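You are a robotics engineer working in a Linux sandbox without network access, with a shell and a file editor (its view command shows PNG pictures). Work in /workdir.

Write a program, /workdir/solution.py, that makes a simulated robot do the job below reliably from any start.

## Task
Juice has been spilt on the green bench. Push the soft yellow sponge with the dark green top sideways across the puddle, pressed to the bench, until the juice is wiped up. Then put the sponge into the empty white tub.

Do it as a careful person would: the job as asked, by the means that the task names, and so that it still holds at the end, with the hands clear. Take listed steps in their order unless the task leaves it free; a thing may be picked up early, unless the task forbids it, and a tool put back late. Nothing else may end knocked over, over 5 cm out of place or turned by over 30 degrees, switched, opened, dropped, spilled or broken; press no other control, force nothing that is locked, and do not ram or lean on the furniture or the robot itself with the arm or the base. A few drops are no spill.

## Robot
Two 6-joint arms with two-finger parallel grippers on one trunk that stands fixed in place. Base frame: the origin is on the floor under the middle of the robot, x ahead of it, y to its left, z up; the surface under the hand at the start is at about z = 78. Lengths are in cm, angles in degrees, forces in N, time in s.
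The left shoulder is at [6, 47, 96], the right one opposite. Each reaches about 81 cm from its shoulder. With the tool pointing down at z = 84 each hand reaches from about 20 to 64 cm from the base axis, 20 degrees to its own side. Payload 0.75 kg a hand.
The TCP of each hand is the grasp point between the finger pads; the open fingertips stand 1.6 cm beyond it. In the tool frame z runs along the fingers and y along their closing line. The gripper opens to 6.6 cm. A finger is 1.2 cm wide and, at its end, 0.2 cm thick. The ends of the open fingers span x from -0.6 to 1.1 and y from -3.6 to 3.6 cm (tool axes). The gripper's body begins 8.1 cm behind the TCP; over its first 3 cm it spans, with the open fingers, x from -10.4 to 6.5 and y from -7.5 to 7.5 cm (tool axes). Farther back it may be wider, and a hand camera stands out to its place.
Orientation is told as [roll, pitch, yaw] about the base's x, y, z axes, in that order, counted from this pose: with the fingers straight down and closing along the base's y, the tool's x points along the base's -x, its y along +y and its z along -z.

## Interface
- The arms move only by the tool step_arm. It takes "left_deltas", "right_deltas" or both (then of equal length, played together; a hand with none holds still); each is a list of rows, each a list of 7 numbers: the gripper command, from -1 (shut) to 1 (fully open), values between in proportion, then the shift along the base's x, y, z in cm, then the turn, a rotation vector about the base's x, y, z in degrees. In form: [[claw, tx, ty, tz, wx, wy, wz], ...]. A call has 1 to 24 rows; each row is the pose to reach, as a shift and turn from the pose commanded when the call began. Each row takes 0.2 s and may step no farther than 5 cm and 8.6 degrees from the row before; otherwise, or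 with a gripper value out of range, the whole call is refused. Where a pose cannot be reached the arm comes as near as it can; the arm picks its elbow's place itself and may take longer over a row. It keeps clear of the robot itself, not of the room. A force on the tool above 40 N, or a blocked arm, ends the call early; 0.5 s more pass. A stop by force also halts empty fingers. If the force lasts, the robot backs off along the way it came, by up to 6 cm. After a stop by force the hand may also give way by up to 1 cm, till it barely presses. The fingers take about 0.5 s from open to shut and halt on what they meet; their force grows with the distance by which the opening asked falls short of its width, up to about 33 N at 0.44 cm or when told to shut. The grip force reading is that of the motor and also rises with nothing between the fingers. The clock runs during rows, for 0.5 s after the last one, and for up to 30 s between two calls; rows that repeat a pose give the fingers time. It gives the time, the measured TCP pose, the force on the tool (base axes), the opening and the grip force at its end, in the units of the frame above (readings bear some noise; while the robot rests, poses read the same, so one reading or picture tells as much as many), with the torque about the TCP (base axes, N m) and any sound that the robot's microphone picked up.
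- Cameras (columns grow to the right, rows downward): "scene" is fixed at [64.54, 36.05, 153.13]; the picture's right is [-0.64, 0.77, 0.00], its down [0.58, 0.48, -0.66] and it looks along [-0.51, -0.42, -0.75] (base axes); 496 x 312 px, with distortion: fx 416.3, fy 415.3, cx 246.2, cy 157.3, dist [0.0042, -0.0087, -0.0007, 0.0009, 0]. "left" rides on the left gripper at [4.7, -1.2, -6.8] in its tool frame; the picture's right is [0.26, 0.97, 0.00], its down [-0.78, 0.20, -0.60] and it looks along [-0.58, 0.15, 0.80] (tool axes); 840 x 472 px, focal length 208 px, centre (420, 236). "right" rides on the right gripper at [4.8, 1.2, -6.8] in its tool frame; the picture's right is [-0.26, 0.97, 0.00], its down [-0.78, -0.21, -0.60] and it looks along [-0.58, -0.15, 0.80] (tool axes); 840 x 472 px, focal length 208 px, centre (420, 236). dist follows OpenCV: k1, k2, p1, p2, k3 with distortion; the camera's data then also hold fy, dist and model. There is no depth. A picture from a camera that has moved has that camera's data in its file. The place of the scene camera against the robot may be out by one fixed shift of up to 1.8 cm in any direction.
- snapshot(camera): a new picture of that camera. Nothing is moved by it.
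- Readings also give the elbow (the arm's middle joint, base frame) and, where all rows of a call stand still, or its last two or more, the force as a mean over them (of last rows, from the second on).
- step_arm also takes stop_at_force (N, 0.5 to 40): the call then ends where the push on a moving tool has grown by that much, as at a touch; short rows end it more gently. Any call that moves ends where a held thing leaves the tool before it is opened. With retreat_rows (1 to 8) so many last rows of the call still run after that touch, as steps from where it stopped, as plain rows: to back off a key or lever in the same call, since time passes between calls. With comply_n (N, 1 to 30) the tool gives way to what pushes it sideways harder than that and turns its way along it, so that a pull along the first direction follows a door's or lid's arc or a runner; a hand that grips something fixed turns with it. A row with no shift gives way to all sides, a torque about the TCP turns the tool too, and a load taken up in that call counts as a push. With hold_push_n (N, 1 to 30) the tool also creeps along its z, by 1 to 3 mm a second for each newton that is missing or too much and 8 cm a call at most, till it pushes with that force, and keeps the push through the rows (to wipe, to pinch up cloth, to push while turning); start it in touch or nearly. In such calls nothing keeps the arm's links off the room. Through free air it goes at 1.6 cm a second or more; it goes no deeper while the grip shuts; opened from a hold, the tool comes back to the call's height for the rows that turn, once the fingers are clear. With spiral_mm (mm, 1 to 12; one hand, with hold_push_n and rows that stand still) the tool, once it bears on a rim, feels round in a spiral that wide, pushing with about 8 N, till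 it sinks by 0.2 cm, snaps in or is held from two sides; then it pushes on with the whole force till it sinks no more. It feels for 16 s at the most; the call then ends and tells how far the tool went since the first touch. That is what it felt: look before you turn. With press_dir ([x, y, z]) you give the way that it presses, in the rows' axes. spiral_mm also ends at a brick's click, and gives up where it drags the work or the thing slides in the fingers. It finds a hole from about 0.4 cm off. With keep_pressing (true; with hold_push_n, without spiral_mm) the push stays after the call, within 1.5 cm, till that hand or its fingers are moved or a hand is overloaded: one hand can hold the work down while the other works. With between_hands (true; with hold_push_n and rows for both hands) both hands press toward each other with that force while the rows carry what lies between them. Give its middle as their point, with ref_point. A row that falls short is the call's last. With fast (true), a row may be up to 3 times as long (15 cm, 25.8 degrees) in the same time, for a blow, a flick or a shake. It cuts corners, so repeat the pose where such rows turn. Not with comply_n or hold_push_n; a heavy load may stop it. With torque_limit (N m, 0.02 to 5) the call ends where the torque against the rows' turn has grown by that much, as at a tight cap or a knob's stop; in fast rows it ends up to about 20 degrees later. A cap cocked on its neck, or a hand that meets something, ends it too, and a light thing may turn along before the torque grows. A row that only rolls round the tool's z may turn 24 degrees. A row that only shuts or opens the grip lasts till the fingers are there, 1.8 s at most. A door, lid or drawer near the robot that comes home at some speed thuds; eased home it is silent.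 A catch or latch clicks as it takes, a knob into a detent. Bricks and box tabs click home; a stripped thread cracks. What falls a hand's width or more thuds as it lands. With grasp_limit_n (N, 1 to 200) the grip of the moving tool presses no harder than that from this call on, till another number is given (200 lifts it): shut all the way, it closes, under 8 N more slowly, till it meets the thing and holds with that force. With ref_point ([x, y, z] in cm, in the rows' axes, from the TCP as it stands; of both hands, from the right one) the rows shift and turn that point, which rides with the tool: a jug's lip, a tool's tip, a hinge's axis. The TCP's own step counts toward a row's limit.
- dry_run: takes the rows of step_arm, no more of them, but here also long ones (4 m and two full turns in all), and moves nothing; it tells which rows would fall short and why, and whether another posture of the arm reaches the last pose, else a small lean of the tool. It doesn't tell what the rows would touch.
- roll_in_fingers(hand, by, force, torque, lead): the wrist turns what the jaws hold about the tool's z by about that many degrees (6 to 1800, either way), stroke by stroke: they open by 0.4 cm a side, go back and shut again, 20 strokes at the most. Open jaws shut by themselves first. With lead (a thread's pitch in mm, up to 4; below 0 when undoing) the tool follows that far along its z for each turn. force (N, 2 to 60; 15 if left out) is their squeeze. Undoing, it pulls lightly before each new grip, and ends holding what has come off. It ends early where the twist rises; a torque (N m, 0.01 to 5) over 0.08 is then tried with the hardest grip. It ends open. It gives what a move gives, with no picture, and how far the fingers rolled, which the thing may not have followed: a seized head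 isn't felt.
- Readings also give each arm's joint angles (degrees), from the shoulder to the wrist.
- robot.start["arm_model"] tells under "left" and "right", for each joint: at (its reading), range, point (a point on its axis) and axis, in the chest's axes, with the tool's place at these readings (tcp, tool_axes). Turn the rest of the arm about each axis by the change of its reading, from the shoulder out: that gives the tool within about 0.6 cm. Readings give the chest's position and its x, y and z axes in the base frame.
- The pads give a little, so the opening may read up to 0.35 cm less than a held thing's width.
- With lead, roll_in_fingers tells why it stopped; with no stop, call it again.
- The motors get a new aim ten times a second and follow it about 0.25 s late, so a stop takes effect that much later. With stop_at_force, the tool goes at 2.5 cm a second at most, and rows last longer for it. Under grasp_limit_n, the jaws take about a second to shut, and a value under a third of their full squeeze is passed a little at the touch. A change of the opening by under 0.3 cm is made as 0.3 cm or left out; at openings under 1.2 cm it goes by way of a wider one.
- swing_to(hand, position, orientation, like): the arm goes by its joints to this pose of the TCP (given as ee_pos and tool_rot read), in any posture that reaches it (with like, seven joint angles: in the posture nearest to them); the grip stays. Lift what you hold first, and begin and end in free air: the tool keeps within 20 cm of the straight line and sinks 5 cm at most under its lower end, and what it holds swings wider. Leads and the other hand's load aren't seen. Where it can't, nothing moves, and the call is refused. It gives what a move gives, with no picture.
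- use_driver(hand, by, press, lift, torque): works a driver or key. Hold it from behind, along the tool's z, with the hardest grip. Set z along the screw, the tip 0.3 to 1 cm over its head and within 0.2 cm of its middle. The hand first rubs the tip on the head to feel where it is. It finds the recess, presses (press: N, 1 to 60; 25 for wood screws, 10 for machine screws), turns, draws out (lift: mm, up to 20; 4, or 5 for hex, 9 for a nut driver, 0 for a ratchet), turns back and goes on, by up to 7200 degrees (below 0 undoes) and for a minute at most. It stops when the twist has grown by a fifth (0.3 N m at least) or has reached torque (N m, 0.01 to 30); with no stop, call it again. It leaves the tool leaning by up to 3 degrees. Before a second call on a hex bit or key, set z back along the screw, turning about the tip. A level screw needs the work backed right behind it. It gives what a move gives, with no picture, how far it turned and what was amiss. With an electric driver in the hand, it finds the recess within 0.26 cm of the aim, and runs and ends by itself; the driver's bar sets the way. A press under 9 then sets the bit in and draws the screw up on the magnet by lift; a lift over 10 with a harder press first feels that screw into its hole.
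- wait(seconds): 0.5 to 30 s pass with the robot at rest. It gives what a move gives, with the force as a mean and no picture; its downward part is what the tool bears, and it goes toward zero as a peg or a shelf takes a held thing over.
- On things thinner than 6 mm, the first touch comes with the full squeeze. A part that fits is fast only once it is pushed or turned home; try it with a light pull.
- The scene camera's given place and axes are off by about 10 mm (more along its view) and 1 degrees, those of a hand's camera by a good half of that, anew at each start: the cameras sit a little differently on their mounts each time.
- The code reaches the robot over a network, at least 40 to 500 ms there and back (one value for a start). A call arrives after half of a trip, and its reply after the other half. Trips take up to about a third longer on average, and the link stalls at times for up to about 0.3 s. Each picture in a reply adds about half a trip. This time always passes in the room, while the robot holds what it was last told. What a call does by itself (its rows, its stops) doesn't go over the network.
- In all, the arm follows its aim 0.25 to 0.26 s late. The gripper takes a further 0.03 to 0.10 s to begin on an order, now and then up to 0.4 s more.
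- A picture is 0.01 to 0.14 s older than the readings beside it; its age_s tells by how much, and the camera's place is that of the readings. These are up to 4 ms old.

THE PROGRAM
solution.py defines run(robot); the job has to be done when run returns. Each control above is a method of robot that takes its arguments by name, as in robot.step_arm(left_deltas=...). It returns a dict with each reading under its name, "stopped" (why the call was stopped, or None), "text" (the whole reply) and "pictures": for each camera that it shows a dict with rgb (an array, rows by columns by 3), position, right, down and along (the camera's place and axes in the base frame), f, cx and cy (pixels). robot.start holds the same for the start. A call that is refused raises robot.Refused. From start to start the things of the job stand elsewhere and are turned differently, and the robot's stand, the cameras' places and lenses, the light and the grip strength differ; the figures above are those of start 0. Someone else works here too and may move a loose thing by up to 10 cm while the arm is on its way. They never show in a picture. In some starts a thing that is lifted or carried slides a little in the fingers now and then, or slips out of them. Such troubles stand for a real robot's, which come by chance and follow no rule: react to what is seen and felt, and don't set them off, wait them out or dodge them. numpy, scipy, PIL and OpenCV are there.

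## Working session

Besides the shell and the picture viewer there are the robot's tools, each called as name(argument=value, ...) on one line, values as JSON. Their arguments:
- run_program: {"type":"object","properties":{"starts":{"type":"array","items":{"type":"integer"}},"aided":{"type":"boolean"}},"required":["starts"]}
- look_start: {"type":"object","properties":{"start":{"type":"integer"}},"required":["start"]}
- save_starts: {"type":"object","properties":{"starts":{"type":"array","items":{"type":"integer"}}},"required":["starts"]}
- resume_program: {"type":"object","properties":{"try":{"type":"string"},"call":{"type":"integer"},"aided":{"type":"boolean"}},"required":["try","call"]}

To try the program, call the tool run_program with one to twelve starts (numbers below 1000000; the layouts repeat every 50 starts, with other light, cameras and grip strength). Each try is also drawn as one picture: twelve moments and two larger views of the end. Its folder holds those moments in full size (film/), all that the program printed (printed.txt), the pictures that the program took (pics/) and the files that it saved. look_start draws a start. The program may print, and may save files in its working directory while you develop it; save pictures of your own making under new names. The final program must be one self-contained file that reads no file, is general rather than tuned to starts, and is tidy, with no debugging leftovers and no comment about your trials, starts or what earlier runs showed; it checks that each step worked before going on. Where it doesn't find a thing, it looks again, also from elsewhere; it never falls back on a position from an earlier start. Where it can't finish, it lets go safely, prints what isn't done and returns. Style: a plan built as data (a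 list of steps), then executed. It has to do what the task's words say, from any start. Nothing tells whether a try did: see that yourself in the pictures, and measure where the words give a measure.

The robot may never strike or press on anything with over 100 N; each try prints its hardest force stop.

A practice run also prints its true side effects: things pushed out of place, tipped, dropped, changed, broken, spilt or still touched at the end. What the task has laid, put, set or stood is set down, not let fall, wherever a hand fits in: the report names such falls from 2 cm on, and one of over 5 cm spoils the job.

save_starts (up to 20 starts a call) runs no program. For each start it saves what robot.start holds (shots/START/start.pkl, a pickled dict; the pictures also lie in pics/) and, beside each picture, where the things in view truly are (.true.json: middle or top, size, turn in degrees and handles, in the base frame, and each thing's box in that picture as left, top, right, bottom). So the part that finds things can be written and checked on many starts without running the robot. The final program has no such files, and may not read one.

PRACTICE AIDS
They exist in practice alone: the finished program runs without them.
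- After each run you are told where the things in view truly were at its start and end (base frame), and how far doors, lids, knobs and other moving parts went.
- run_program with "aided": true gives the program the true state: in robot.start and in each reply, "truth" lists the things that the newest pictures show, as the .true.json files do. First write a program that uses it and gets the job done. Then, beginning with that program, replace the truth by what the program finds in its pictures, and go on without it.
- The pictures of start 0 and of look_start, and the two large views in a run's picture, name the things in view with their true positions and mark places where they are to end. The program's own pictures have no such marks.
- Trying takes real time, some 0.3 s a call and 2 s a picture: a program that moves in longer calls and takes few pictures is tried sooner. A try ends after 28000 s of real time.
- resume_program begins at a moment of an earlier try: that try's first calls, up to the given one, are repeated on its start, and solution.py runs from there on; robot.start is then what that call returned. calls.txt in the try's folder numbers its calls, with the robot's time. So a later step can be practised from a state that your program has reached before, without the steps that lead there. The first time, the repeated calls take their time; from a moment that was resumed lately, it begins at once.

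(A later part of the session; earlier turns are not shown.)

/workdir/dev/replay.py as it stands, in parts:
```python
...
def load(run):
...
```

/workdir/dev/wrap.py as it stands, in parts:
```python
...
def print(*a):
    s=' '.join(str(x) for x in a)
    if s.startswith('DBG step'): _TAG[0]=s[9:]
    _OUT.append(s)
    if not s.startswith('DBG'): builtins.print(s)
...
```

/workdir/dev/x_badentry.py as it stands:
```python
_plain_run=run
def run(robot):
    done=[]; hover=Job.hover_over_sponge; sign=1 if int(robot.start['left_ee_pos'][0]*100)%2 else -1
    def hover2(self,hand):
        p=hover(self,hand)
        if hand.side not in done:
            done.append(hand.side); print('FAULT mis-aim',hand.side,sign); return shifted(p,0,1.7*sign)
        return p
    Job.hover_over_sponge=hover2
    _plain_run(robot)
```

```bash
cd /workdir && cat src/a_see.py; ls runs | tail -20
```

```text
"""Wipe the spilt juice up with the sponge, then put the sponge into the white tub.

The right hand takes the sponge, wipes, and sets it down. Once the bench is seen to be dry, the hand
that reaches the tub takes the sponge there. Lengths are in cm, angles in degrees.
"""
from dataclasses import dataclass

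import cv2
import numpy as np
from scipy.ndimage import distance_transform_edt, map_coordinates
from scipy.optimize import least_squares
from scipy.spatial.transform import Rotation

BENCH_Z = 78.0
CELL = 0.5                      # raster over the part of the bench that the arms can work on
GRID = np.stack(np.meshgrid(np.arange(12, 72, CELL), np.arange(-56, 56, CELL), indexing="ij"), -1)

FINGER_TIP = 1.6                # how far the fingertips stand beyond the TCP
FULL_OPENING = 6.6
TOOL_DOWN = np.diag([-1.0, 1.0, -1.0])


class Trouble(Exception):
    """A step did not work."""


class OutOfReach(Trouble):
    """The hand cannot get to the sponge."""


# ---------------------------------------------------------------- geometry

def unit(vector):
    return vector / np.linalg.norm(vector)


def heading(yaw):
    return np.array([np.cos(np.radians(yaw)), np.sin(np.radians(yaw))])


def bearing(vector):
    return np.degrees(np.arctan2(vector[1], vector[0]))


def wrap(angle, period=360.0):
    return (angle + period / 2) % period - period / 2


def turn(rotation_vector):
    return Rotation.from_rotvec(rotation_vector, degrees=True).as_matrix()


def turn_between(first, second):
    return Rotation.from_matrix(second @ first.T).as_rotvec(degrees=True)


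def make_pose(xy, z, yaw, lean=0.0, roll=0.0):
    """A hand pose. Lean tips the fingers toward the yaw's heading, roll about that heading."""
    return np.array([xy[0], xy[1], z, yaw, lean, roll], float)


def at_height(pose, z):
    return make_pose(pose[:2], z, *pose[3:])


def frame(yaw):
    """The directions along and across this heading."""
    return np.array([heading(yaw), heading(yaw + 90)])


def shifted(pose, along, across=0.0):
    return make_pose(pose[:2] + np.array([along, across]) @ frame(pose[3]), *pose[2:])


def tool_axes(pose):
    return Rotation.from_euler("ZXY", [pose[3], pose[5], -pose[4]], degrees=True).as_matrix() @ TOOL_DOWN


def tip_pose(xy, height, yaw, lean, roll=0.0, finger=0):
    """The pose that puts a fingertip (-1 or 1), or the point between them (0), at this height over the bench."""
    pose = make_pose(xy, BENCH_Z + height, yaw, lean, roll)
    pose[:3] -= tool_axes(pose) @ [0, finger * FULL_OPENING / 2, FINGER_TIP]
    return pose


def cell_values(raster, points):
    """The values of a raster on GRID at bench points."""
    index = (np.asarray(points) - GRID[0, 0]) / CELL
    return map_coordinates(raster, [index[..., 0], index[..., 1]], order=1)


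@dataclass(frozen=True)
class Shape:
    """A thing whose outline from above is a rounded rectangle."""
    name: str
    length: float
    width: float
    corner: float
    top: float                  # height of the outline over the bench
    skirt: float                # how far the outline's colour reaches down the sides
    band: float                 # and how far inward

    def distance(self, points, xy, yaw):
        """Signed distance of points from the outline, below 0 inside."""
        over = np.abs((points - xy) @ frame(yaw).T) - [self.length / 2 - self.corner, self.width / 2 - self.corner]
        return np.linalg.norm(over.clip(0), axis=-1) + over.max(-1).clip(None, 0) - self.corner


SPONGE = Shape("sponge", 9.4, 6.4, 0.8, 3.2, 0.2, 3.3)
UPTURNED = Shape("upturned sponge", 9.4, 6.4, 0.8, 3.2, 2.3, 3.3)
TUB = Shape("white tub", 16.6, 12.55, 2.6, 5.45, 0.6, 1.7)


@dataclass
class Sighting:
    """Where a thing was seen, and what its outline tells about the hand that saw it."""
    shape: Shape
    xy: np.ndarray
    yaw: float
    coverage: float             # share of the outline that was seen
    tilt: np.ndarray
    rise: float

    @property
    def whole(self):
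        return self.coverage > 0.55

    def agrees(self, other, distance, angle):
        return np.linalg.norm(self.xy - other.xy) < distance and abs(wrap(self.yaw - other.yaw, 180)) < angle


# ---------------------------------------------------------------- seeing

def grow(mask, pixels):
    return cv2.dilate(np.uint8(mask), np.ones((2 * pixels + 1,) * 2, np.uint8)) > 0


def without_specks(mask):
    return cv2.morphologyEx(np.uint8(mask), cv2.MORPH_OPEN, np.ones((3, 3), np.uint8)) > 0


def contours(mask):
    return [c[:, 0] for c in cv2.findContours(np.uint8(mask), cv2.RETR_EXTERNAL, cv2.CHAIN_APPROX_NONE)[0]]


def balanced(rgb):
    """The picture, smoothed, and with the colour cast taken off that the room's pale things show."""
    smooth = cv2.GaussianBlur(np.float32(rgb) / 255, (0, 0), 0.8)
    tints = smooth / smooth[..., 1:2].clip(0.01)
    pale = (np.abs(tints - [1, 1, 0.94]) < 0.13).all(-1) & (smooth[..., 1] > 0.35) & (smooth.max(-1) < 0.95)
    return np.float32(smooth * [0.97, 1, 0.97] / np.median(tints[pale], 0)) if pale.sum() > 1000 else smooth


class View:
    """One picture, sorted into colours that are judged against the bench's own."""

    def __init__(self, picture, hand=None):
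        self.hand = hand
        self.focal = np.array([picture["f"], picture.get("fy", picture["f"])])
        self.centre = np.array([picture["cx"], picture["cy"]])
        self.position = np.array(picture["position"], float)
        self.axes = np.array([picture["right"], picture["down"], picture["along"]]).T
        if hand:
            self.tcp, self.tool = hand.read_tool()
        hue, self.saturation, self.value = cv2.split(cv2.cvtColor(balanced(picture["rgb"]), cv2.COLOR_RGB2HSV))
        teal = (hue > 150) & (hue < 185) & (self.saturation > 0.4) & (self.value > 0.15)
        bench_hue, bench_value = (np.median(hue[teal]), np.median(self.value[teal])) if teal.any() else (172, 0.4)
        light = self.value / bench_value
        coloured = self.saturation * light > 0.12
        self.robot = ~coloured & (light < 1.1)
        self.black = ~coloured & (light < 0.62)
        self.bench = coloured & (hue > bench_hue - 19) & (hue < bench_hue + 14) & (light < 1.9)
        self.green = without_specks(coloured & (hue > bench_hue - 54) & (hue <= bench_hue - 19))
        self.yellow = coloured & (hue >= 43) & (hue < 75) & (self.saturation > 0.3)
        self.orange = (hue > 15) & (hue < 43) & (self.saturation > 0.25) & (light > 0.6)
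        self.floor = coloured & (hue >= 75) & (hue <= bench_hue - 54)
        self.white = (self.saturation < 0.27) & (light > 1.2) & ~self.bench

    def camera(self, tilt=None, rise=None):
        """The camera's true place and axes, given the errors of the hand that carries it."""
        if not self.hand:
            return self.position, self.axes
        error = self.hand.error(self.tcp, tilt)
        arm = self.position + self.tool @ self.hand.mount - self.tcp
        return self.tcp + [0, 0, self.hand.rise if rise is None else rise] + error @ arm, error @ self.axes

    def on_plane(self, pixels, height, tilt=None, rise=None):
        """Where the pixels' rays meet the plane at this height over the bench, and how far off."""
        position, axes = self.camera(tilt, rise)
        rays = np.c_[(pixels - self.centre) / self.focal, np.ones(len(pixels))] @ axes.T
        depth = (BENCH_Z + height - position[2]) / np.minimum(rays[:, 2], -1e-3)
        return position[:2] + depth[:, None] * rays[:, :2], depth

    def from_above(self, mask, height=0.0):
        """A mask redrawn on GRID, as if all of it lay at this height over the bench."""
        position, axes = self.camera()
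        local = (np.dstack([GRID, np.full(GRID.shape[:2], BENCH_Z + height)]) - position) @ axes
        pixels = np.float32(self.centre + self.focal * local[..., :2] / np.maximum(local[..., 2:], 1e-3))
        pixels[local[..., 2] < 1] = -9
        return cv2.remap(np.float32(mask), pixels.clip(-9, 9999), None, cv2.INTER_LINEAR)

    def area(self, mask, height, zone):
        """The cm² of a mask that lie, at this height, within a zone of GRID."""
        return self.from_above(mask, height)[zone].sum() * CELL ** 2

    def find(self, shape):
        """The tub, or the sponge whichever side up."""
        return self.outline(shape) or (self.outline(UPTURNED) if shape is SPONGE else None)

    def outline(self, shape, expected=None):
        """A shape is matched roughly from above, unless its place and yaw are given, and then fitted."""
        body, beside = {SPONGE: (self.green, self.bench | self.yellow | self.white),
                        UPTURNED: (without_specks(self.yellow), self.bench | self.green | self.white),
                        TUB: (self.white, self.bench)}[shape]
        camera, _ = self.camera()
        steep = np.linalg.norm(GRID - camera[:2], axis=-1) < 2.3 * (camera[2] - BENCH_Z - shape.top)
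        evidence = self.from_above(body, shape.top) - self.from_above(beside & ~body, shape.top)
        rough = expected or self.match(evidence * steep, shape)
        if rough is None or not body.any():
            return None
        behind = beside if shape is SPONGE else beside | self.floor
        usable = grow(without_specks(behind & ~body), 3) & ~grow(without_specks(self.black), 3)
        usable[:2] = usable[-2:] = usable[:, :2] = usable[:, -2:] = False
        edge = np.concatenate(contours(body))
        return self.fit(edge[usable[edge[:, 1], edge[:, 0]]], shape, *rough)

    @staticmethod
    def match(evidence, shape):
        """The place and yaw at which the evidence is for the thing inside its outline, against it around."""
        span = int(np.hypot(shape.length, shape.width) / 2 / CELL) + 4
        offsets = CELL * (np.indices((2 * span + 1,) * 2).transpose(1, 2, 0) - span)
        best, rough = 0.2, None
        for yaw in range(0, 180, 9):
            distance = shape.distance(offsets, np.zeros(2), yaw)
            inside, around = (distance < -0.2) & (distance > -shape.band), (distance > 0.4) & (distance < 2.0)
            scores = []
            for zone, sign in ((inside, 1), (around, -1)):
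                vote = sign * evidence
                scores.append(cv2.filter2D(np.where(vote > 0, vote, 2 * vote), -1, np.float32(zone / zone.sum()),
                                           borderType=cv2.BORDER_CONSTANT))
            score = np.minimum((scores[0] + scores[1]) / 2, 2 * np.minimum(*scores))
            if score.max() > best:
                best, rough = score.max(), (GRID.reshape(-1, 2)[score.argmax()], float(yaw))
        return rough

    def fit(self, edge, shape, xy, yaw):
        """Fit the outline to edge pixels; its known size also tells the hand's tilt and height."""
        known = np.r_[self.hand.tilt, self.hand.rise] if self.hand else np.zeros(3)
        doubt = self.hand.doubt if self.hand else np.ones(3)

        def misses(guess, pixels):
            layers = []
            for height in (shape.top, shape.top - shape.skirt):
                points, depth = self.on_plane(pixels, height, guess[3:5], guess[5])
                layers.append(shape.distance(points, guess[:2], guess[2]) * self.focal[0] / depth)
            return np.minimum(*layers) + 0.5

        def cost(guess, pixels, scale):
            miss = misses(guess, pixels)
            tempered = np.sign(miss) * scale * np.sqrt(np.log1p((miss / scale) ** 2))
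            return np.r_[tempered * np.sqrt(60 / len(pixels)), (guess[3:] - known) / doubt]

        guess = np.r_[xy, yaw, known]
        for gate, scale in ((1.5, 4.0), (0.6, 1.2)):
            points, _ = self.on_plane(edge, shape.top, guess[3:5], guess[5])
            near = edge[np.abs(shape.distance(points, guess[:2], guess[2])) < gate]
            if len(near) < 25:
                return None
            guess = least_squares(cost, guess, args=(near[::1 + len(near) // 250], scale), max_nfev=25).x
        points, _ = self.on_plane(near[np.abs(misses(guess, near)) < 2], shape.top, guess[3:5], guess[5])
        coverage = len(np.unique(bearing((points - guess[:2]).T) // 10)) / 36
        if coverage < 0.33:
            return None
        return Sighting(shape, guess[:2], guess[2], coverage, guess[3:5], guess[5])

    def juice(self):
        """The orange patches on the bench, largest first."""
        patches = []
        for contour in contours(cv2.morphologyEx(np.uint8(self.orange), cv2.MORPH_CLOSE, np.ones((5, 5), np.uint8))):
            outline, _ = self.on_plane(contour, 0.1)
            if len(contour) < 6 or (outline < GRID[0, 0]).any() or (outline > GRID[-1, -1]).any():
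                continue
            filled = cv2.fillPoly(np.zeros(self.orange.shape, np.uint8), [contour], 1)
            core = (cv2.erode(filled, np.ones((3, 3), np.uint8)) > 0) & (self.saturation > 0.4)
            low, middle, high = np.percentile(self.value[core], [10, 50, 90]) if core.any() else (0, 1, 1)
            hidden = grow(filled, 3) & self.black
            whole = not hidden.any() and not (filled[[0, -1]].any() or filled[:, [0, -1]].any())
            patches.append(Patch(outline, cv2.contourArea(np.float32(outline)), high - low < 0.27 * middle, whole))
        return sorted(patches, key=lambda patch: -patch.area)

    def puddle(self):
        return next((patch for patch in self.juice() if patch.smooth and patch.area > 5), None)

    def mount_shift(self):
        """How far the camera sits from its given place, told by the open fingertips, or None."""
        corners = np.array([[0.6, side * FULL_OPENING / 2, FINGER_TIP] for side in (-1, 1)])

        def project(points, shift):
            local = ((np.asarray(points) - shift) @ self.tool.T + self.tcp - self.position) @ self.axes
            return self.centre + self.focal * local[:, :2] / local[:, 2:]

        seen = []
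        for corner in corners:
            rim = [0.3, 0.7 * np.sign(corner[1]), -1]
            tip, on_end, on_rim = project([corner, corner - [1, 0, 0], corner + rim], np.zeros(3))
            end, rim = unit(on_end - tip), unit(on_rim - tip)
            window = cv2.circle(np.zeros(self.black.shape, np.uint8), tuple(int(c) for c in tip), 60, 1, -1)
            blobs = contours(without_specks(window & self.black))
            if not blobs:
                return None
            finger = max(blobs, key=cv2.contourArea)
            tip = finger[np.argmin(finger @ (end + rim))]
            lines = [self.dark_edge(tip, end, -rim, np.arange(2, 12)), self.dark_edge(tip, rim, -end, np.arange(4, 26))]
            seen.append(np.linalg.lstsq(*map(np.array, zip(*lines)), rcond=None)[0])
        result = least_squares(lambda shift: (project(corners, shift) - seen).ravel(), np.zeros(3))
        return result.x if np.abs(result.fun).max() < 2 and np.abs(result.x).max() < 2 else None

    def dark_edge(self, start, along, outward, steps):
        """The line (normal, offset) at which a finger's edge gives way to the lighter background."""
        across = np.arange(-6, 6.1, 0.5)
        for _ in range(2):
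            normal = np.array([-along[1], along[0]])
            normal *= np.sign(normal @ outward)
            samples = start + steps[:, None, None] * along + across[None, :, None] * normal
            rising = np.diff(map_coordinates(self.value, [samples[..., 1], samples[..., 0]], order=1))
            weight = (rising - 0.6 * rising.max(1, keepdims=True)).clip(0) + 1e-9
            offsets = weight @ (across[1:] - 0.25) / weight.sum(1)
            slope, offset = np.polyfit(steps, offsets, 1) if len(steps) > 15 else (0, np.median(offsets))
            start, along = start + offset * normal, unit(along + slope * normal)
        return normal, normal @ start


@dataclass
class Patch:
    """An orange patch on the bench."""
    outline: np.ndarray
    area: float
    smooth: bool                # evenly lit, as a liquid is and wood is not
    whole: bool                 # not cut by the picture's border or a finger

    @property
    def xy(self):
        return (self.outline.min(0) + self.outline.max(0)) / 2


028_start43
028_start44
028_start45
028_start46
028_start47
028_start48
028_start49
029_start46
029_start48
030_start48
031_start35
031_start41
031_start46
031_start48
031_start62
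031_start77
032_start41
032_start46
032_start48
032_start77
```

```bash
cd /workdir && cat dev/x_faults2.py; cat dev/build.py; cat dev/mkresume.py; cat runs/032_start46/printed.txt | cut -c1-220 | head -220
```

```text
FAULTS={(32.78, 13.5, 105.62): 'slip_wipe', (32.72, 13.69, 105.98): 'slip_tub', (27.86, 8.2, 109.42): 'tub_fwd', (28.43, 5.98, 108.61): 'tub_side', (32.96, 13.07, 102.04): 'sponge_off', (26.94, 10.82, 107.33): 'slip_relay', (37.51, 18.52, 102.13): 'poor_wipe', (33.02, 12.63, 102.1): 'slip_tub2', (35.83, 21.64, 105.07): 'wedge', (27.33, 9.63, 107.65): 'wedge_blind', (26.09, 12.77, 107.75): 'cling_tub', (33.74, 10.87, 102.08): 'misaim'}

_plain_run=run
def run(robot):
    fault=min(FAULTS.items(),key=lambda kv:np.linalg.norm(np.array(kv[0])-robot.start['left_ee_pos']))[1]; print('FAULT',fault); done=[]
    follow=Hand.follow
    def slipping(self,waypoints,step=3.0,**o):
        goal=waypoints[-1]; here=self.pose
        tag={'slip_wipe':'wipe','slip_relay':'set the','slip_tub':'put the','slip_tub2':'put the'}.get(fault)
        if tag and not done and _TAG[0].startswith(tag) and self.holds and not o and np.linalg.norm(goal[:2]-here[:2])>6:
            done.append(1); share={'slip_tub':0.62,'slip_tub2':0.8}.get(fault,0.5)
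            mid=(waypoints[1] if len(waypoints)==3 else here+share*(goal-here))
            follow(self,[mid],step); w=self.opening
            for op in (6.6,6.6,w,w): robot.step_arm(**{self.side+'_deltas':[[2*op/6.6-1,0,0,0,0,0,0]]*2})
            waypoints=[goal]
        return follow(self,waypoints,step,**o)
    Hand.follow=slipping
    over=Job.over_tub
    def over_tub(self,hand):
        if fault.startswith('tub_') and not done:
            done.append(1); p=over(self,hand); t=self.seen[TUB]
            t.xy=t.xy-(9.5*heading(p[3]) if fault=='tub_fwd' else 9*heading(p[3]-70))
        return over(self,hand)
    Job.over_tub=over_tub
    hover=Job.hover_over_sponge
    def hover2(self,hand,leans):
        if fault=='sponge_off' and hand.side not in done:
            done.append(hand.side); self.seen[SPONGE].xy=self.seen[SPONGE].xy+(np.array([4,-9]) if hand.side=='right' else np.array([-7,4]))
        p=hover(self,hand,leans)
        if fault=='misaim' and hand.side not in done:
            done.append(hand.side); return shifted(p,0,1.7)
        return p
    Job.hover_over_sponge=hover2
    lanes=Job.lanes
    def lanes2(self,hand,yaw):
        L=list(lanes(self,hand,yaw))
        if fault=='poor_wipe' and not any('some juice' in l for l in _OUT): return [(L[0][0]-6.5*heading(yaw),L[0][1])]
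        return L
    Job.lanes=lanes2
    let_go,square,slide=Job.let_go,Job.square_to_sponge,Job.slide_off
    def let_go2(self,hand,on_bench=False):
        if fault.startswith('wedge') and on_bench and not done:
            done.append(1); p=hand.pose; hard=dict(PRESS,hold_push_n=9.0)
            hand.send([np.zeros(6)]*6,**hard); q=hand.pose; q[3]-=42; hand.follow([q],step=1.0,**hard); hand.go(at_height(q,p[2]),0.6,step=0.8)
        return let_go(self,hand,on_bench)
    def square2(self,hand):
        if fault=='wedge_blind' and len(done)==1: done.append(2); s=hand.view().find(SPONGE); print('FAULT skew',s and wrap(s.yaw-hand.pose[3],180)); return
        return square(self,hand)
    def slide2(self,hand,z):
        if fault=='cling_tub' and _TAG[0].startswith('put the') and not done:
            done.append(1); hand.set_opening(5.2); hand.opening=FULL_OPENING-1.4; hand.lift(HOVER_Z,step=0.8); hand.opening=FULL_OPENING; so=Hand.set_opening
            return False
        return slide(self,hand,z)
    Job.let_go,Job.square_to_sponge,Job.slide_off=let_go2,square2,slide2
    _plain_run(robot)
"""python3 dev/build.py [debug] [extra.py]: joins src/* into solution.py"""
import sys,re
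src=''.join(open(f'/workdir/src/{n}.py').read().rstrip('\n')+'\n\n\n' for n in('a_see','b_move','c_job')).rstrip('\n')+'\n'
if 'debug' in sys.argv:
    for x in sys.argv[2:]: src+='\n\n'+open(x).read()
    src+='\n\n'+open('/workdir/dev/wrap.py').read()
else:
    src=''.join(l for l in src.splitlines(True) if 'print("DBG' not in l)
open('/workdir/solution.py','w').write(src); compile(src,'solution.py','exec'); print(len(src.splitlines()),'lines')
"""mkresume.py RUN CALL 'python overrides' [badentry]: a build that replays RUN's log up to CALL, then goes on live"""
import sys,subprocess
run,call,over=sys.argv[1],int(sys.argv[2]),sys.argv[3]
extra=open('/workdir/dev/x_badentry.py').read() if 'badentry' in sys.argv else ''
extra+=f'''
{over}
_inner=run
class _Replay:
    def __init__(s,r):
        import pickle
        s.r=r; s.L=pickle.load(open('/workdir/runs/{run}/log.pkl','rb')); s.start=s.L[0][3]; s.Refused=r.Refused; s.n=0
    def _next(s,snap):
        s.n+=1
        if s.n>{call}: return None
        x=dict(s.L[s.n][3]); assert (s.L[s.n][1] is None)==snap,('diverged',s.n)
        if snap: x['pictures']={{c:dict(p,rgb=cv2.imdecode(p['rgb'],1)) for c,p in x['pictures'].items()}}
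        if s.n=={call}: print('DBG LIVE')
        return x
    def snapshot(s,camera): return s._next(True) or s.r.snapshot(camera=camera)
    def step_arm(s,**k): return s._next(False) or s.r.step_arm(**k)
def run(robot): _inner(_Replay(robot))
'''
open('/workdir/dev/x_resume.py','w').write(extra)
subprocess.run(['python3','/workdir/dev/build.py','debug','/workdir/dev/x_resume.py'])
FAULT wedge_blind
Could not wipe the juice up: the sponge keeps sliding in the right hand.
FAULT skew -0.5750639820418257
Could not wipe the juice up: the sponge keeps sliding in the right hand.
The juice is wiped up and the sponge is in the tub.
```

```bash
cd /workdir && cat dev/wrap.py; ls runs/032_start46; python3 - <<'E'
import pickle,numpy as np
L=pickle.load(open('runs/032_start46/log.pkl','rb'))
for i,l in enumerate(L):
    if l[1] is None: 
        continue
    r=l[3]
    if 25<i<50 or 85<i<105:
        k=l[2] if isinstance(l[2],dict) else {}
        print(i,l[0],{a:b for a,b in (l[1].items() if isinstance(l[1],dict) else []) if 'deltas' not in a}, len(l[1].get('right_deltas',[])) if isinstance(l[1],dict) else l[1], np.round(r['right_ee_pos'],1), r['right_force'], r['right_grip_width'], r['right_gripper_force'], r['stopped'])
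E
```

```text
import pickle, builtins, traceback
np.set_printoptions(suppress=True, linewidth=220, precision=2)
_run, _LOG, _OUT, _TAG = run, [], [], ['start']
def print(*a):
    s=' '.join(str(x) for x in a)
    if s.startswith('DBG step'): _TAG[0]=s[9:]
    _OUT.append(s)
    if not s.startswith('DBG'): builtins.print(s)
class _Proxy:
    def __init__(s, r): s.r=r; s.start=r.start; s.Refused=r.Refused; s.n=0
    def _truth(s,x):
        for t in x.get('truth') or []:
            if t['name']=='sponge': _OUT.append('      true sponge %s top %s corners %s'%(t['centre'],t.get('top_z'),t.get('corners')))
            if t['name']=='spare tub': _OUT.append('      true tub %s yaw %s'%(t['centre'],t.get('yaw')))
    def snapshot(s, camera):
        x=s.r.snapshot(camera=camera); s.n+=1
        y=dict(x); y['pictures']={c:dict(p,rgb=cv2.imencode('.png',p['rgb'])[1]) for c,p in x['pictures'].items()}
        _LOG.append((_TAG[0],None,s.n,y)); _OUT.append('  #%d snap %s'%(s.n,camera)); s._truth(x); return x
    def wait(s, seconds):
        x=s.r.wait(seconds=seconds); s.n+=1; _LOG.append((_TAG[0],{},s.n,x)); _OUT.append('  #%d wait'%s.n); return x
    def step_arm(s, **k):
        x=s.r.step_arm(**k); s.n+=1; _LOG.append((_TAG[0],k,s.n,x)); h='left' if 'left_deltas' in k else 'right'; rows=k[h+'_deltas']
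        t=[l for l in x['text'].split('\n') if 'reach' in l or 'sound' in l or 'heard' in l]
        _OUT.append('  #%d t%.1f %s n%d d%s -> %s rot %s F %s w %.2f g %.1f %s %s %s'%(s.n,x['clock'],h[0],len(rows),np.array(rows[-1][1:4]),x[h+'_ee_pos'],x[h+'_tool_rot'],x[h+'_force'],x[h+'_grip_width'],x[h+'_gripper_force'],'P' if 'hold_push_n' in k else '',x['stopped'] or '',' '.join(t)[:200]))
        s._truth(x); return x
def run(robot):
    _LOG.append(('start',None,0,robot.start)); p=_Proxy(robot); p._truth(robot.start)
    try: _run(p)
    except Exception: print(traceback.format_exc())
    finally:
        pickle.dump(_LOG,open('log.pkl','wb')); open('trace.txt','w').write('\n'.join(_OUT)+'\n')
calls.txt
film
film.png
log.pkl
pics
printed.txt
solution.py
trace.txt
26 take the sponge {} 7 [ 35.4 -22.4  81.8] [10.9, 8.3, -4.9] 6.59 0.2 None
28 take the sponge {} 3 [ 35.4 -22.4  81. ] [4.1, 1.4, 5.6] 6.59 0.0 None
29 take the sponge {} 3 [ 35.4 -22.4  80.9] [-0.8, -0.2, 6.9] 3.94 6.2 None
30 take the sponge {} 2 [ 35.2 -22.4  83.7] [-1.3, -2.9, -10.9] 3.94 5.6 None
32 wipe the juice up {} 15 [51.8 -3.  83.2] [-23.4, -22.4, 0.7] 3.92 5.5 None
34 wipe the juice up {} 3 [52.1 -2.8 81.3] [6.2, 5.0, 5.6] 3.94 5.8 None
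35 wipe the juice up {'hold_push_n': 5.0, 'press_dir': [0, 0, -1]} 6 [52.2 -2.7 80.8] [8.9, 7.3, 2.0] 3.97 6.5 stopped in row 6 (right hand): the held thing left the tool; the commanded pose is now the measured one
37 wipe the juice up {'hold_push_n': 5.0, 'press_dir': [0, 0, -1]} 12 [52.1 -2.7 81. ] [-17.0, -15.5, 0.6] 3.94 6.3 stopped in row 1 (right hand): the held thing left the tool; the commanded pose is now the measured one
38 wipe the juice up {'hold_push_n': 5.0, 'press_dir': [0, 0, -1]} 20 [52.1 -2.7 80.8] [-5.5, -6.0, -1.3] 4.02 6.0 stopped in row 3 (right hand): the held thing left the tool; the commanded pose is now the measured one
39 wipe the juice up {'hold_push_n': 5.0, 'press_dir': [0, 0, -1]} 20 [52.1 -2.7 80.9] [6.8, 7.7, 1.5] 4.02 6.4 stopped in row 3 (right hand): the held thing left the tool; the commanded pose is now the measured one
40 wipe the juice up {'hold_push_n': 5.0, 'press_dir': [0, 0, -1]} 20 [52.1 -2.7 81. ] [8.3, 8.0, 2.1] 4.0 6.1 stopped in row 2 (right hand): the held thing left the tool; the commanded pose is now the measured one
41 wipe the juice up {'hold_push_n': 5.0, 'press_dir': [0, 0, -1]} 20 [52.1 -2.7 81. ] [11.0, 11.8, 1.1] 4.0 5.8 stopped in row 2 (right hand): the held thing left the tool; the commanded pose is now the measured one
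42 wipe the juice up {} 0 [52.1 -2.7 81. ] [7.9, 6.8, 1.9] 4.0 5.8 stopped in row 2 (right hand): the held thing left the tool; the commanded pose is now the measured one
43 wipe the juice up {} 0 [52.1 -2.8 81. ] [-10.0, -8.8, -0.7] 3.78 6.8 stopped in row 1 (right hand): the held thing left the tool; the commanded pose is now the measured one
44 wipe the juice up {} 0 [52.1 -2.7 81. ] [-8.4, -8.9, -0.8] 3.78 6.0 None
45 wipe the juice up {} 0 [52.1 -2.7 81.1] [-7.1, -7.6, -0.8] 3.78 5.4 None
46 wipe the juice up {} 16 [ 35.5 -22.2  84.8] [11.1, 10.6, -4.1] 3.78 5.2 None
47 wipe the juice up {} 5 [ 35.3 -22.3  81.3] [2.5, 2.5, 7.2] 3.78 6.6 None
48 wipe the juice up {'hold_push_n': 9.0, 'press_dir': [0, 0, -1]} 6 [ 35.5 -22.2  80.5] [1.7, 3.2, 12.1] 4.02 6.4 None
49 wipe the juice up {'hold_push_n': 9.0, 'press_dir': [0, 0, -1]} 11 [ 35.5 -22.3  80.4] [-0.8, -0.2, 3.7] 3.97 7.3 stopped in row 4 (right hand): the held thing left the tool; the commanded pose is now the measured one
87 wipe the juice up {'hold_push_n': 5.0, 'press_dir': [0, 0, -1]} 15 [45.4  5.5 79.8] [6.4, 9.3, 1.5] 3.97 6.7 stopped in row 10 (right hand): the held thing left the tool; the commanded pose is now the measured one
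88 wipe the juice up {'hold_push_n': 5.0, 'press_dir': [0, 0, -1]} 11 [52.3  1.  79.7] [-25.4, -15.9, 9.2] 3.94 9.2 None
89 wipe the juice up {'hold_push_n': 5.0, 'press_dir': [0, 0, -1]} 7 [53.   0.3 79.8] [-23.5, -17.8, 9.9] 3.89 7.6 None
91 wipe the juice up {'hold_push_n': 5.0, 'press_dir': [0, 0, -1]} 16 [50.4 -3.6 79.9] [-13.5, -12.3, 0.5] 4.02 6.8 stopped in row 12 (right hand): the held thing left the tool; the commanded pose is now the measured one
92 wipe the juice up {'hold_push_n': 5.0, 'press_dir': [0, 0, -1]} 18 [50.5 -3.8 79.9] [0.3, -0.4, 1.7] 4.0 7.3 stopped in row 3 (right hand): the held thing left the tool; the commanded pose is now the measured one
93 wipe the juice up {'hold_push_n': 5.0, 'press_dir': [0, 0, -1]} 18 [50.5 -3.9 79.9] [-2.5, -2.1, 1.3] 4.0 6.7 stopped in row 2 (right hand): the held thing left the tool; the commanded pose is now the measured one
94 wipe the juice up {'hold_push_n': 5.0, 'press_dir': [0, 0, -1]} 18 [50.4 -3.9 79.9] [11.1, 11.0, 1.2] 4.02 7.0 stopped in row 3 (right hand): the held thing left the tool; the commanded pose is now the measured one
95 wipe the juice up {'hold_push_n': 5.0, 'press_dir': [0, 0, -1]} 18 [50.3 -4.1 79.9] [-12.6, -12.7, -1.0] 4.0 6.4 stopped in row 3 (right hand): the held thing left the tool; the commanded pose is now the measured one
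96 wipe the juice up {} 0 [50.4 -4.  80. ] [-14.2, -13.3, 0.3] 3.89 7.4 stopped in row 2 (right hand): the held thing left the tool; the commanded pose is now the measured one
97 wipe the juice up {} 0 [50.4 -4.  80. ] [10.5, 10.4, 0.6] 3.89 7.1 None
98 wipe the juice up {} 0 [50.4 -4.  80. ] [10.4, 10.0, 1.4] 3.89 7.4 None
99 wipe the juice up {} 14 [ 35.  -21.2  84. ] [10.7, 11.3, -3.7] 3.89 6.8 None
100 wipe the juice up {} 5 [ 34.6 -21.3  80.8] [1.8, 3.8, 6.2] 3.89 7.0 None
101 wipe the juice up {} 3 [ 34.6 -21.3  80.7] [-0.5, -1.3, -1.2] 6.56 0.0 None
103 wipe the juice up {} 2 [ 33.9 -21.4  80.6] [10.3, 11.1, -6.7] 6.56 0.1 None
104 wipe the juice up {} 2 [ 32.8 -21.3  80.7] [10.6, 11.2, -6.5] 6.56 0.1 None
```

```bash
cd /workdir && grep -c "held thing" runs/*/trace.txt | awk -F: '$2>0' | tail -60; echo; ls runs/*/trace.txt | wc -l; sed -n 25,125p runs/032_start46/trace.txt | cut -c1-200
```

```text
runs/009_start3/trace.txt:7
runs/010_start0/trace.txt:12
runs/010_start1/trace.txt:1
runs/010_start3/trace.txt:3
runs/011_start0/trace.txt:2
runs/011_start12/trace.txt:1
runs/011_start3/trace.txt:1
runs/011_start7/trace.txt:1
runs/012_start12/trace.txt:2
runs/012_start9/trace.txt:3
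runs/013_start1/trace.txt:5
runs/013_start13/trace.txt:4
runs/013_start18/trace.txt:4
runs/013_start2/trace.txt:1
runs/013_start59/trace.txt:3
runs/013_start62/trace.txt:1
runs/014_start50/trace.txt:2
runs/014_start53/trace.txt:4
runs/014_start54/trace.txt:2
runs/014_start56/trace.txt:3
runs/014_start60/trace.txt:2
runs/014_start65/trace.txt:2
runs/014_start66/trace.txt:3
runs/014_start67/trace.txt:2
runs/015_start50/trace.txt:7
runs/015_start53/trace.txt:3
runs/015_start54/trace.txt:1
runs/015_start56/trace.txt:1
runs/015_start58/trace.txt:2
runs/015_start60/trace.txt:2
runs/015_start65/trace.txt:1
runs/015_start66/trace.txt:6
runs/016_start103/trace.txt:2
runs/016_start116/trace.txt:1
runs/016_start53/trace.txt:7
runs/019_start27/trace.txt:1
runs/019_start77/trace.txt:4
runs/020_start12/trace.txt:2
runs/021_start12/trace.txt:1
runs/022_start12/trace.txt:2
runs/022_start75/trace.txt:5
runs/025_start50/trace.txt:3
runs/025_start53/trace.txt:4
runs/025_start54/trace.txt:2
runs/025_start56/trace.txt:3
runs/025_start60/trace.txt:6
runs/025_start65/trace.txt:1
runs/025_start66/trace.txt:2
runs/027_start52/trace.txt:2
runs/027_start76/trace.txt:4
runs/027_start85/trace.txt:1
runs/029_start46/trace.txt:1
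runs/031_start35/trace.txt:4
runs/031_start41/trace.txt:2
runs/031_start46/trace.txt:3
runs/031_start62/trace.txt:4
runs/031_start77/trace.txt:3
runs/032_start41/trace.txt:2
runs/032_start46/trace.txt:20
runs/032_start77/trace.txt:3

101
      true tub [30.6, 12.0, 80.7] yaw -76.0
  #7 snap left
      true sponge [36.8, -22.3, 79.6] top 81.2 corners [[31.5, -23.1, 78.3], [35.5, -27.5, 78.3], [42.1, -21.5, 79.7], [38.1, -17.1, 78.3]]
      true tub [30.6, 12.0, 80.7] yaw -76.0
DBG sight white tub Sighting(shape=Shape(name='white tub', length=16.6, width=12.55, corner=2.6, top=5.45, skirt=0.6, band=1.7), xy=array([30.58, 10.99]), yaw=np.float64(108.09522210281924), coverage=
DBG step clear the left hand
  #8 t9.6 l n8 d[-1.85 20.13  4.36] -> [30.14, 30.86, 101.68] rot [-1.4, -1.0, -0.2] F [12.2, -8.4, 2.8] w 6.59 g 0.1   
      true sponge [36.8, -22.3, 79.6] top 81.2 corners [[31.5, -23.1, 78.3], [35.5, -27.5, 78.3], [42.1, -21.5, 79.7], [38.1, -17.1, 78.3]]
      true tub [30.6, 12.0, 80.7] yaw -76.0
DBG step look for free bench
  #9 t12.0 r n9 d[-2.78 24.85 -4.75] -> [33.11, -6.95, 97.53] rot [-2.1, 0.3, -0.1] F [-12.5, -20.1, -6.6] w 6.59 g 0.1   
      true sponge [36.8, -22.3, 79.6] top 81.2 corners [[31.5, -23.1, 78.3], [35.5, -27.5, 78.3], [42.1, -21.5, 79.7], [38.1, -17.1, 78.3]]
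      true tub [30.6, 12.0, 80.7] yaw -76.0
  #10 snap right
      true sponge [36.8, -22.3, 79.6] top 81.2 corners [[31.5, -23.1, 78.3], [35.5, -27.5, 78.3], [42.1, -21.5, 79.7], [38.1, -17.1, 78.3]]
      true tub [30.6, 12.0, 80.7] yaw -76.0
  #11 t14.5 r n9 d[2.37 5.98 0.37] -> [35.19, -0.65, 97.78] rot [1.0, -4.0, 57.6] F [-16.6, -23.5, -9.0] w 6.59 g 0.0   
      true sponge [36.8, -22.3, 79.6] top 81.2 corners [[31.5, -23.1, 78.3], [35.5, -27.5, 78.3], [42.1, -21.5, 79.7], [38.1, -17.1, 78.3]]
      true tub [30.6, 12.0, 80.7] yaw -76.0
  #12 snap right
      true sponge [36.8, -22.3, 79.6] top 81.2 corners [[31.5, -23.1, 78.3], [35.5, -27.5, 78.3], [42.1, -21.5, 79.7], [38.1, -17.1, 78.3]]
      true tub [30.6, 12.0, 80.7] yaw -76.0
DBG step find the juice
  #13 snap right
      true sponge [36.8, -22.3, 79.6] top 81.2 corners [[31.5, -23.1, 78.3], [35.5, -27.5, 78.3], [42.1, -21.5, 79.7], [38.1, -17.1, 78.3]]
      true tub [30.6, 12.0, 80.7] yaw -76.0
  #14 t16.1 r n3 d[ 7.89 -0.96  1.3 ] -> [43.21, -1.43, 97.09] rot [-1.0, -15.8, 51.5] F [16.6, 21.7, 3.6] w 6.59 g 0.1   
      true sponge [36.8, -22.3, 79.6] top 81.2 corners [[31.5, -23.1, 78.3], [35.5, -27.5, 78.3], [42.1, -21.5, 79.7], [38.1, -17.1, 78.3]]
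      true tub [30.6, 12.0, 80.7] yaw -76.0
  #15 snap right
      true sponge [36.8, -22.3, 79.6] top 81.2 corners [[31.5, -23.1, 78.3], [35.5, -27.5, 78.3], [42.1, -21.5, 79.7], [38.1, -17.1, 78.3]]
      true tub [30.6, 12.0, 80.7] yaw -76.0
DBG puddle [46.52  2.67] 43.03491099460139
DBG step find the sponge
  #16 t18.2 r n7 d[ -5.56 -19.89   0.67] -> [37.84, -20.88, 99.29] rot [-0.6, 0.4, 38.6] F [13.6, 12.4, 2.9] w 6.59 g 0.1   
      true sponge [36.8, -22.3, 79.6] top 81.2 corners [[31.5, -23.1, 78.3], [35.5, -27.5, 78.3], [42.1, -21.5, 79.7], [38.1, -17.1, 78.3]]
      true tub [30.6, 12.0, 80.7] yaw -76.0
  #17 snap right
      true sponge [36.8, -22.3, 79.6] top 81.2 corners [[31.5, -23.1, 78.3], [35.5, -27.5, 78.3], [42.1, -21.5, 79.7], [38.1, -17.1, 78.3]]
      true tub [30.6, 12.0, 80.7] yaw -76.0
DBG sight sponge Sighting(shape=Shape(name='sponge', length=9.4, width=6.4, corner=0.8, top=3.2, skirt=0.2, band=3.3), xy=array([ 37.24, -21.9 ]), yaw=np.float64(44.203245576710465), coverage=1.0, til
DBG step take the sponge
  #18 t20.1 r n5 d[ -0.62  -1.02 -15.39] -> [37.16, -22.42, 85.47] rot [-0.3, -14.5, 44.2] F [2.1, 2.1, 5.3] w 6.59 g 0.0   
      true sponge [36.8, -22.3, 79.6] top 81.2 corners [[31.5, -23.1, 78.3], [35.5, -27.5, 78.3], [42.1, -21.5, 79.7], [38.1, -17.1, 78.3]]
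      true tub [30.6, 12.0, 80.7] yaw -76.0
  #19 t20.8 r n1 d[ 0.49  0.96 -0.05] -> [37.11, -21.95, 84.73] rot [-1.1, -14.0, 44.7] F [-10.9, -8.7, 2.5] w 6.59 g 0.0   
      true sponge [36.8, -22.3, 79.6] top 81.2 corners [[31.5, -23.1, 78.3], [35.5, -27.5, 78.3], [42.1, -21.5, 79.7], [38.1, -17.1, 78.3]]
      true tub [30.6, 12.0, 80.7] yaw -76.0
  #20 snap right
      true sponge [36.8, -22.3, 79.6] top 81.2 corners [[31.5, -23.1, 78.3], [35.5, -27.5, 78.3], [42.1, -21.5, 79.7], [38.1, -17.1, 78.3]]
      true tub [30.6, 12.0, 80.7] yaw -76.0
DBG sight sponge Sighting(shape=Shape(name='sponge', length=9.4, width=6.4, corner=0.8, top=3.2, skirt=0.2, band=3.3), xy=array([ 37.05, -22.13]), yaw=np.float64(44.3810832132586), coverage=0.97222222
  #21 t22.3 r n3 d[-0.26 -2.46  0.04] -> [37.05, -23.97, 84.88] rot [20.5, -14.0, 38.6] F [-7.5, -1.9, 2.7] w 6.59 g 0.0   
      true sponge [36.8, -22.3, 79.6] top 81.2 corners [[31.5, -23.1, 78.3], [35.5, -27.5, 78.3], [42.1, -21.5, 79.7], [38.1, -17.1, 78.3]]
      true tub [30.6, 12.0, 80.7] yaw -76.0
  #22 t23.7 r n4 d[-0.2  -0.23 -1.82] -> [37.19, -24.16, 83.45] rot [18.4, -14.7, 39.2] F [3.8, 1.8, 5.7] w 6.59 g 0.0   
      true sponge [36.8, -22.3, 79.6] top 81.2 corners [[31.5, -23.1, 78.3], [35.5, -27.5, 78.3], [42.1, -21.5, 79.7], [38.1, -17.1, 78.3]]
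      true tub [30.6, 12.0, 80.7] yaw -76.0
  #23 t24.9 r n3 d[-0.37  0.3  -0.82] -> [36.83, -23.87, 82.64] rot [15.9, -14.8, 39.9] F [2.9, 0.1, 5.2] w 6.59 g 0.0   
      true sponge [36.8, -22.3, 79.6] top 81.2 corners [[31.5, -23.1, 78.3], [35.5, -27.5, 78.3], [42.1, -21.5, 79.7], [38.1, -17.1, 78.3]]
      true tub [30.6, 12.0, 80.7] yaw -76.0
  #24 t25.8 r n2 d[-0.16  0.7   0.89] -> [36.32, -23.29, 82.26] rot [14.2, -14.5, 40.6] F [13.5, 6.7, -6.4] w 6.59 g 0.1   
      true sponge [36.8, -22.3, 79.6] top 81.2 corners [[31.5, -23.1, 80.9], [35.5, -27.5, 78.3], [42.1, -21.5, 78.3], [38.1, -17.0, 80.9]]
      true tub [30.6, 12.0, 80.7] yaw -76.0
  #25 t27.0 r n3 d[-0.26  0.3   0.16] -> [36.12, -23.04, 82.37] rot [10.2, -15.0, 41.9] F [13.5, 7.2, -6.3] w 6.59 g 0.0   
      true sponge [36.8, -22.2, 79.6] top 81.2 corners [[31.4, -23.0, 80.9], [35.5, -27.4, 78.3], [42.1, -21.3, 78.3], [38.0, -16.9, 80.9]]
      true tub [30.6, 12.0, 80.7] yaw -76.0
  #26 t29.0 r n7 d[-0.75  0.7  -0.67] -> [35.44, -22.42, 81.81] rot [-0.5, -15.5, 44.8] F [10.9, 8.3, -4.9] w 6.59 g 0.2   
      true sponge [36.4, -21.7, 79.6] top 81.2 corners [[31.0, -22.3, 80.9], [34.9, -26.9, 78.3], [41.7, -21.0, 78.3], [37.8, -16.5, 80.9]]
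      true tub [30.6, 12.0, 80.7] yaw -76.0
  #27 snap right
      true sponge [36.4, -21.7, 79.6] top 81.2 corners [[31.0, -22.3, 80.9], [34.9, -26.9, 78.3], [41.7, -21.0, 78.3], [37.8, -16.5, 80.9]]
      true tub [30.6, 12.0, 80.7] yaw -76.0
DBG entry (array([ 1.37, -0.09]), 0.9166666666666666, np.float64(0.03754151440808306), np.float64(-1.9004802261154339))
  #28 t30.4 r n3 d[-0.35 -0.17 -2.18] -> [35.4, -22.37, 80.98] rot [-0.8, -15.6, 44.4] F [4.1, 1.4, 5.6] w 6.59 g 0.0   
      true sponge [36.3, -21.6, 79.6] top 81.2 corners [[31.0, -22.3, 78.3], [35.0, -26.8, 79.7], [41.7, -20.8, 78.3], [37.7, -16.4, 78.3]]
      true tub [30.6, 12.0, 80.7] yaw -76.0
DBG held_at [ 35.4  -22.37  81.03  44.18  16.31  -0.37] [ 0.45 -0.68] 0.05217984128294128
  #29 t32.3 r n3 d[0. 0. 0.] -> [35.35, -22.42, 80.89] rot [-0.8, -15.5, 44.6] F [-0.8, -0.2, 6.9] w 3.94 g 6.2   
      true sponge [36.3, -21.5, 79.6] top 81.2 corners [[31.1, -22.0, 78.4], [35.1, -26.6, 78.4], [41.6, -20.9, 78.4], [37.6, -16.3, 80.9]]
      true tub [30.6, 12.0, 80.7] yaw -76.0
  #30 t33.3 r n2 d[0.64 0.52 4.5 ] -> [35.23, -22.39, 83.72] rot [-0.6, -14.8, 44.6] F [-1.3, -2.9, -10.9] w 3.94 g 5.6   
      true sponge [36.1, -21.5, 82.1] top 83.9 corners [[30.9, -22.0, 81.1], [35.1, -26.7, 81.0], [41.4, -20.8, 83.2], [37.4, -16.3, 83.2]]
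      true tub [30.6, 12.0, 80.7] yaw -76.0
DBG step wipe the juice up
  #31 snap left
      true sponge [36.1, -21.6, 82.1] top 83.9 corners [[30.9, -22.0, 81.1], [35.1, -26.7, 81.0], [41.4, -20.8, 83.2], [37.4, -16.3, 83.2]]
      true tub [30.6, 12.0, 80.7] yaw -76.0
DBG watch left Sighting(shape=Shape(name='white tub', length=16.6, width=12.55, corner=2.6, top=5.45, skirt=0.6, band=1.7), xy=array([32.36, 11.08]), yaw=np.float64(108.27171583621607), coverage=1.0, 
  #32 t37.2 r n15 d[16.16 19.32 -1.09] -> [51.8, -3.0, 83.17] rot [0.1, -17.0, 50.4] F [-23.4, -22.4, 0.7] w 3.92 g 5.5   
      true sponge [52.7, -1.9, 81.6] top 83.5 corners [[47.6, -2.9, 80.5], [52.2, -7.1, 80.4], [57.9, -0.7, 80.3], [53.3, 3.4, 80.3]]
      true tub [30.6, 12.0, 80.7] yaw -76.0
  #33 snap right
      true sponge [52.7, -1.9, 81.6] top 83.5 corners [[47.6, -2.9, 80.5], [52.3, -7.1, 80.4], [57.9, -0.7, 80.2], [53.3, 3.5, 80.3]]
      true tub [30.6, 12.0, 80.7] yaw -76.0
  #34 t38.5 r n3 d[ 0.01 -0.16 -2.69] -> [52.12, -2.75, 81.28] rot [-0.6, -17.8, 51.0] F [6.2, 5.0, 5.6] w 3.94 g 5.8   
      true sponge [53.0, -1.7, 79.7] top 81.5 corners [[47.9, -2.7, 78.7], [52.5, -6.9, 78.6], [58.2, -0.5, 78.4], [53.6, 3.6, 78.4]]
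      true tub [30.6, 12.0, 80.7] yaw -76.0
  #35 t41.0 r n6 d[0. 0. 0.] -> [52.16, -2.66, 80.83] rot [-0.9, -18.3, 51.5] F [8.9, 7.3, 2.0] w 3.97 g 6.5 P stopped in row 6 (right hand): the held thing left the tool; the commanded pose is now th
      true sponge [53.0, -1.7, 79.6] top 81.2 corners [[47.9, -2.8, 78.4], [52.5, -6.9, 78.4], [58.2, -0.4, 78.3], [53.6, 3.7, 78.3]]
      true tub [30.6, 12.0, 80.7] yaw -76.0
```

```bash
cd /workdir && head -30 runs/028_start46/calls.txt | cut -c1-250; grep -c "held thing" runs/02[6-9]*/calls.txt runs/03*/calls.txt
```

```text
1 0.2 s snapshot
2 2.3 s step_arm
3 2.4 s snapshot
4 4.4 s step_arm
5 4.5 s snapshot
6 6.9 s step_arm
7 7.0 s snapshot
8 9.4 s step_arm
9 11.8 s step_arm
10 11.8 s snapshot
11 14.3 s step_arm
12 14.4 s snapshot
13 14.6 s snapshot
14 15.8 s step_arm
15 15.9 s snapshot
16 18.0 s step_arm
17 18.0 s snapshot
18 19.8 s step_arm
19 20.6 s step_arm
20 20.6 s snapshot
21 22.0 s step_arm
22 23.3 s step_arm
23 24.5 s step_arm
24 25.6 s step_arm
25 26.9 s step_arm
26 28.9 s step_arm
27 28.9 s snapshot
28 30.4 s step_arm
29 31.9 s step_arm
30 33.7 s step_arm
runs/026_start30/calls.txt:0
runs/026_start31/calls.txt:0
runs/026_start32/calls.txt:0
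runs/026_start33/calls.txt:0
runs/026_start34/calls.txt:0
runs/026_start35/calls.txt:0
runs/026_start36/calls.txt:0
runs/026_start37/calls.txt:0
runs/026_start38/calls.txt:0
runs/026_start39/calls.txt:0
runs/027_start35/calls.txt:0
runs/027_start52/calls.txt:0
runs/027_start76/calls.txt:0
runs/027_start85/calls.txt:0
runs/028_start40/calls.txt:0
runs/028_start41/calls.txt:0
runs/028_start42/calls.txt:0
runs/028_start43/calls.txt:0
runs/028_start44/calls.txt:0
runs/028_start45/calls.txt:0
runs/028_start46/calls.txt:0
runs/028_start47/calls.txt:0
runs/028_start48/calls.txt:0
runs/028_start49/calls.txt:0
runs/029_start46/calls.txt:0
runs/029_start48/calls.txt:0
runs/030_start48/calls.txt:0
runs/031_start35/calls.txt:0
runs/031_start41/calls.txt:0
runs/031_start46/calls.txt:0
runs/031_start48/calls.txt:0
runs/031_start62/calls.txt:0
runs/031_start77/calls.txt:0
runs/032_start41/calls.txt:0
runs/032_start46/calls.txt:0
runs/032_start48/calls.txt:0
runs/032_start77/calls.txt:0
```

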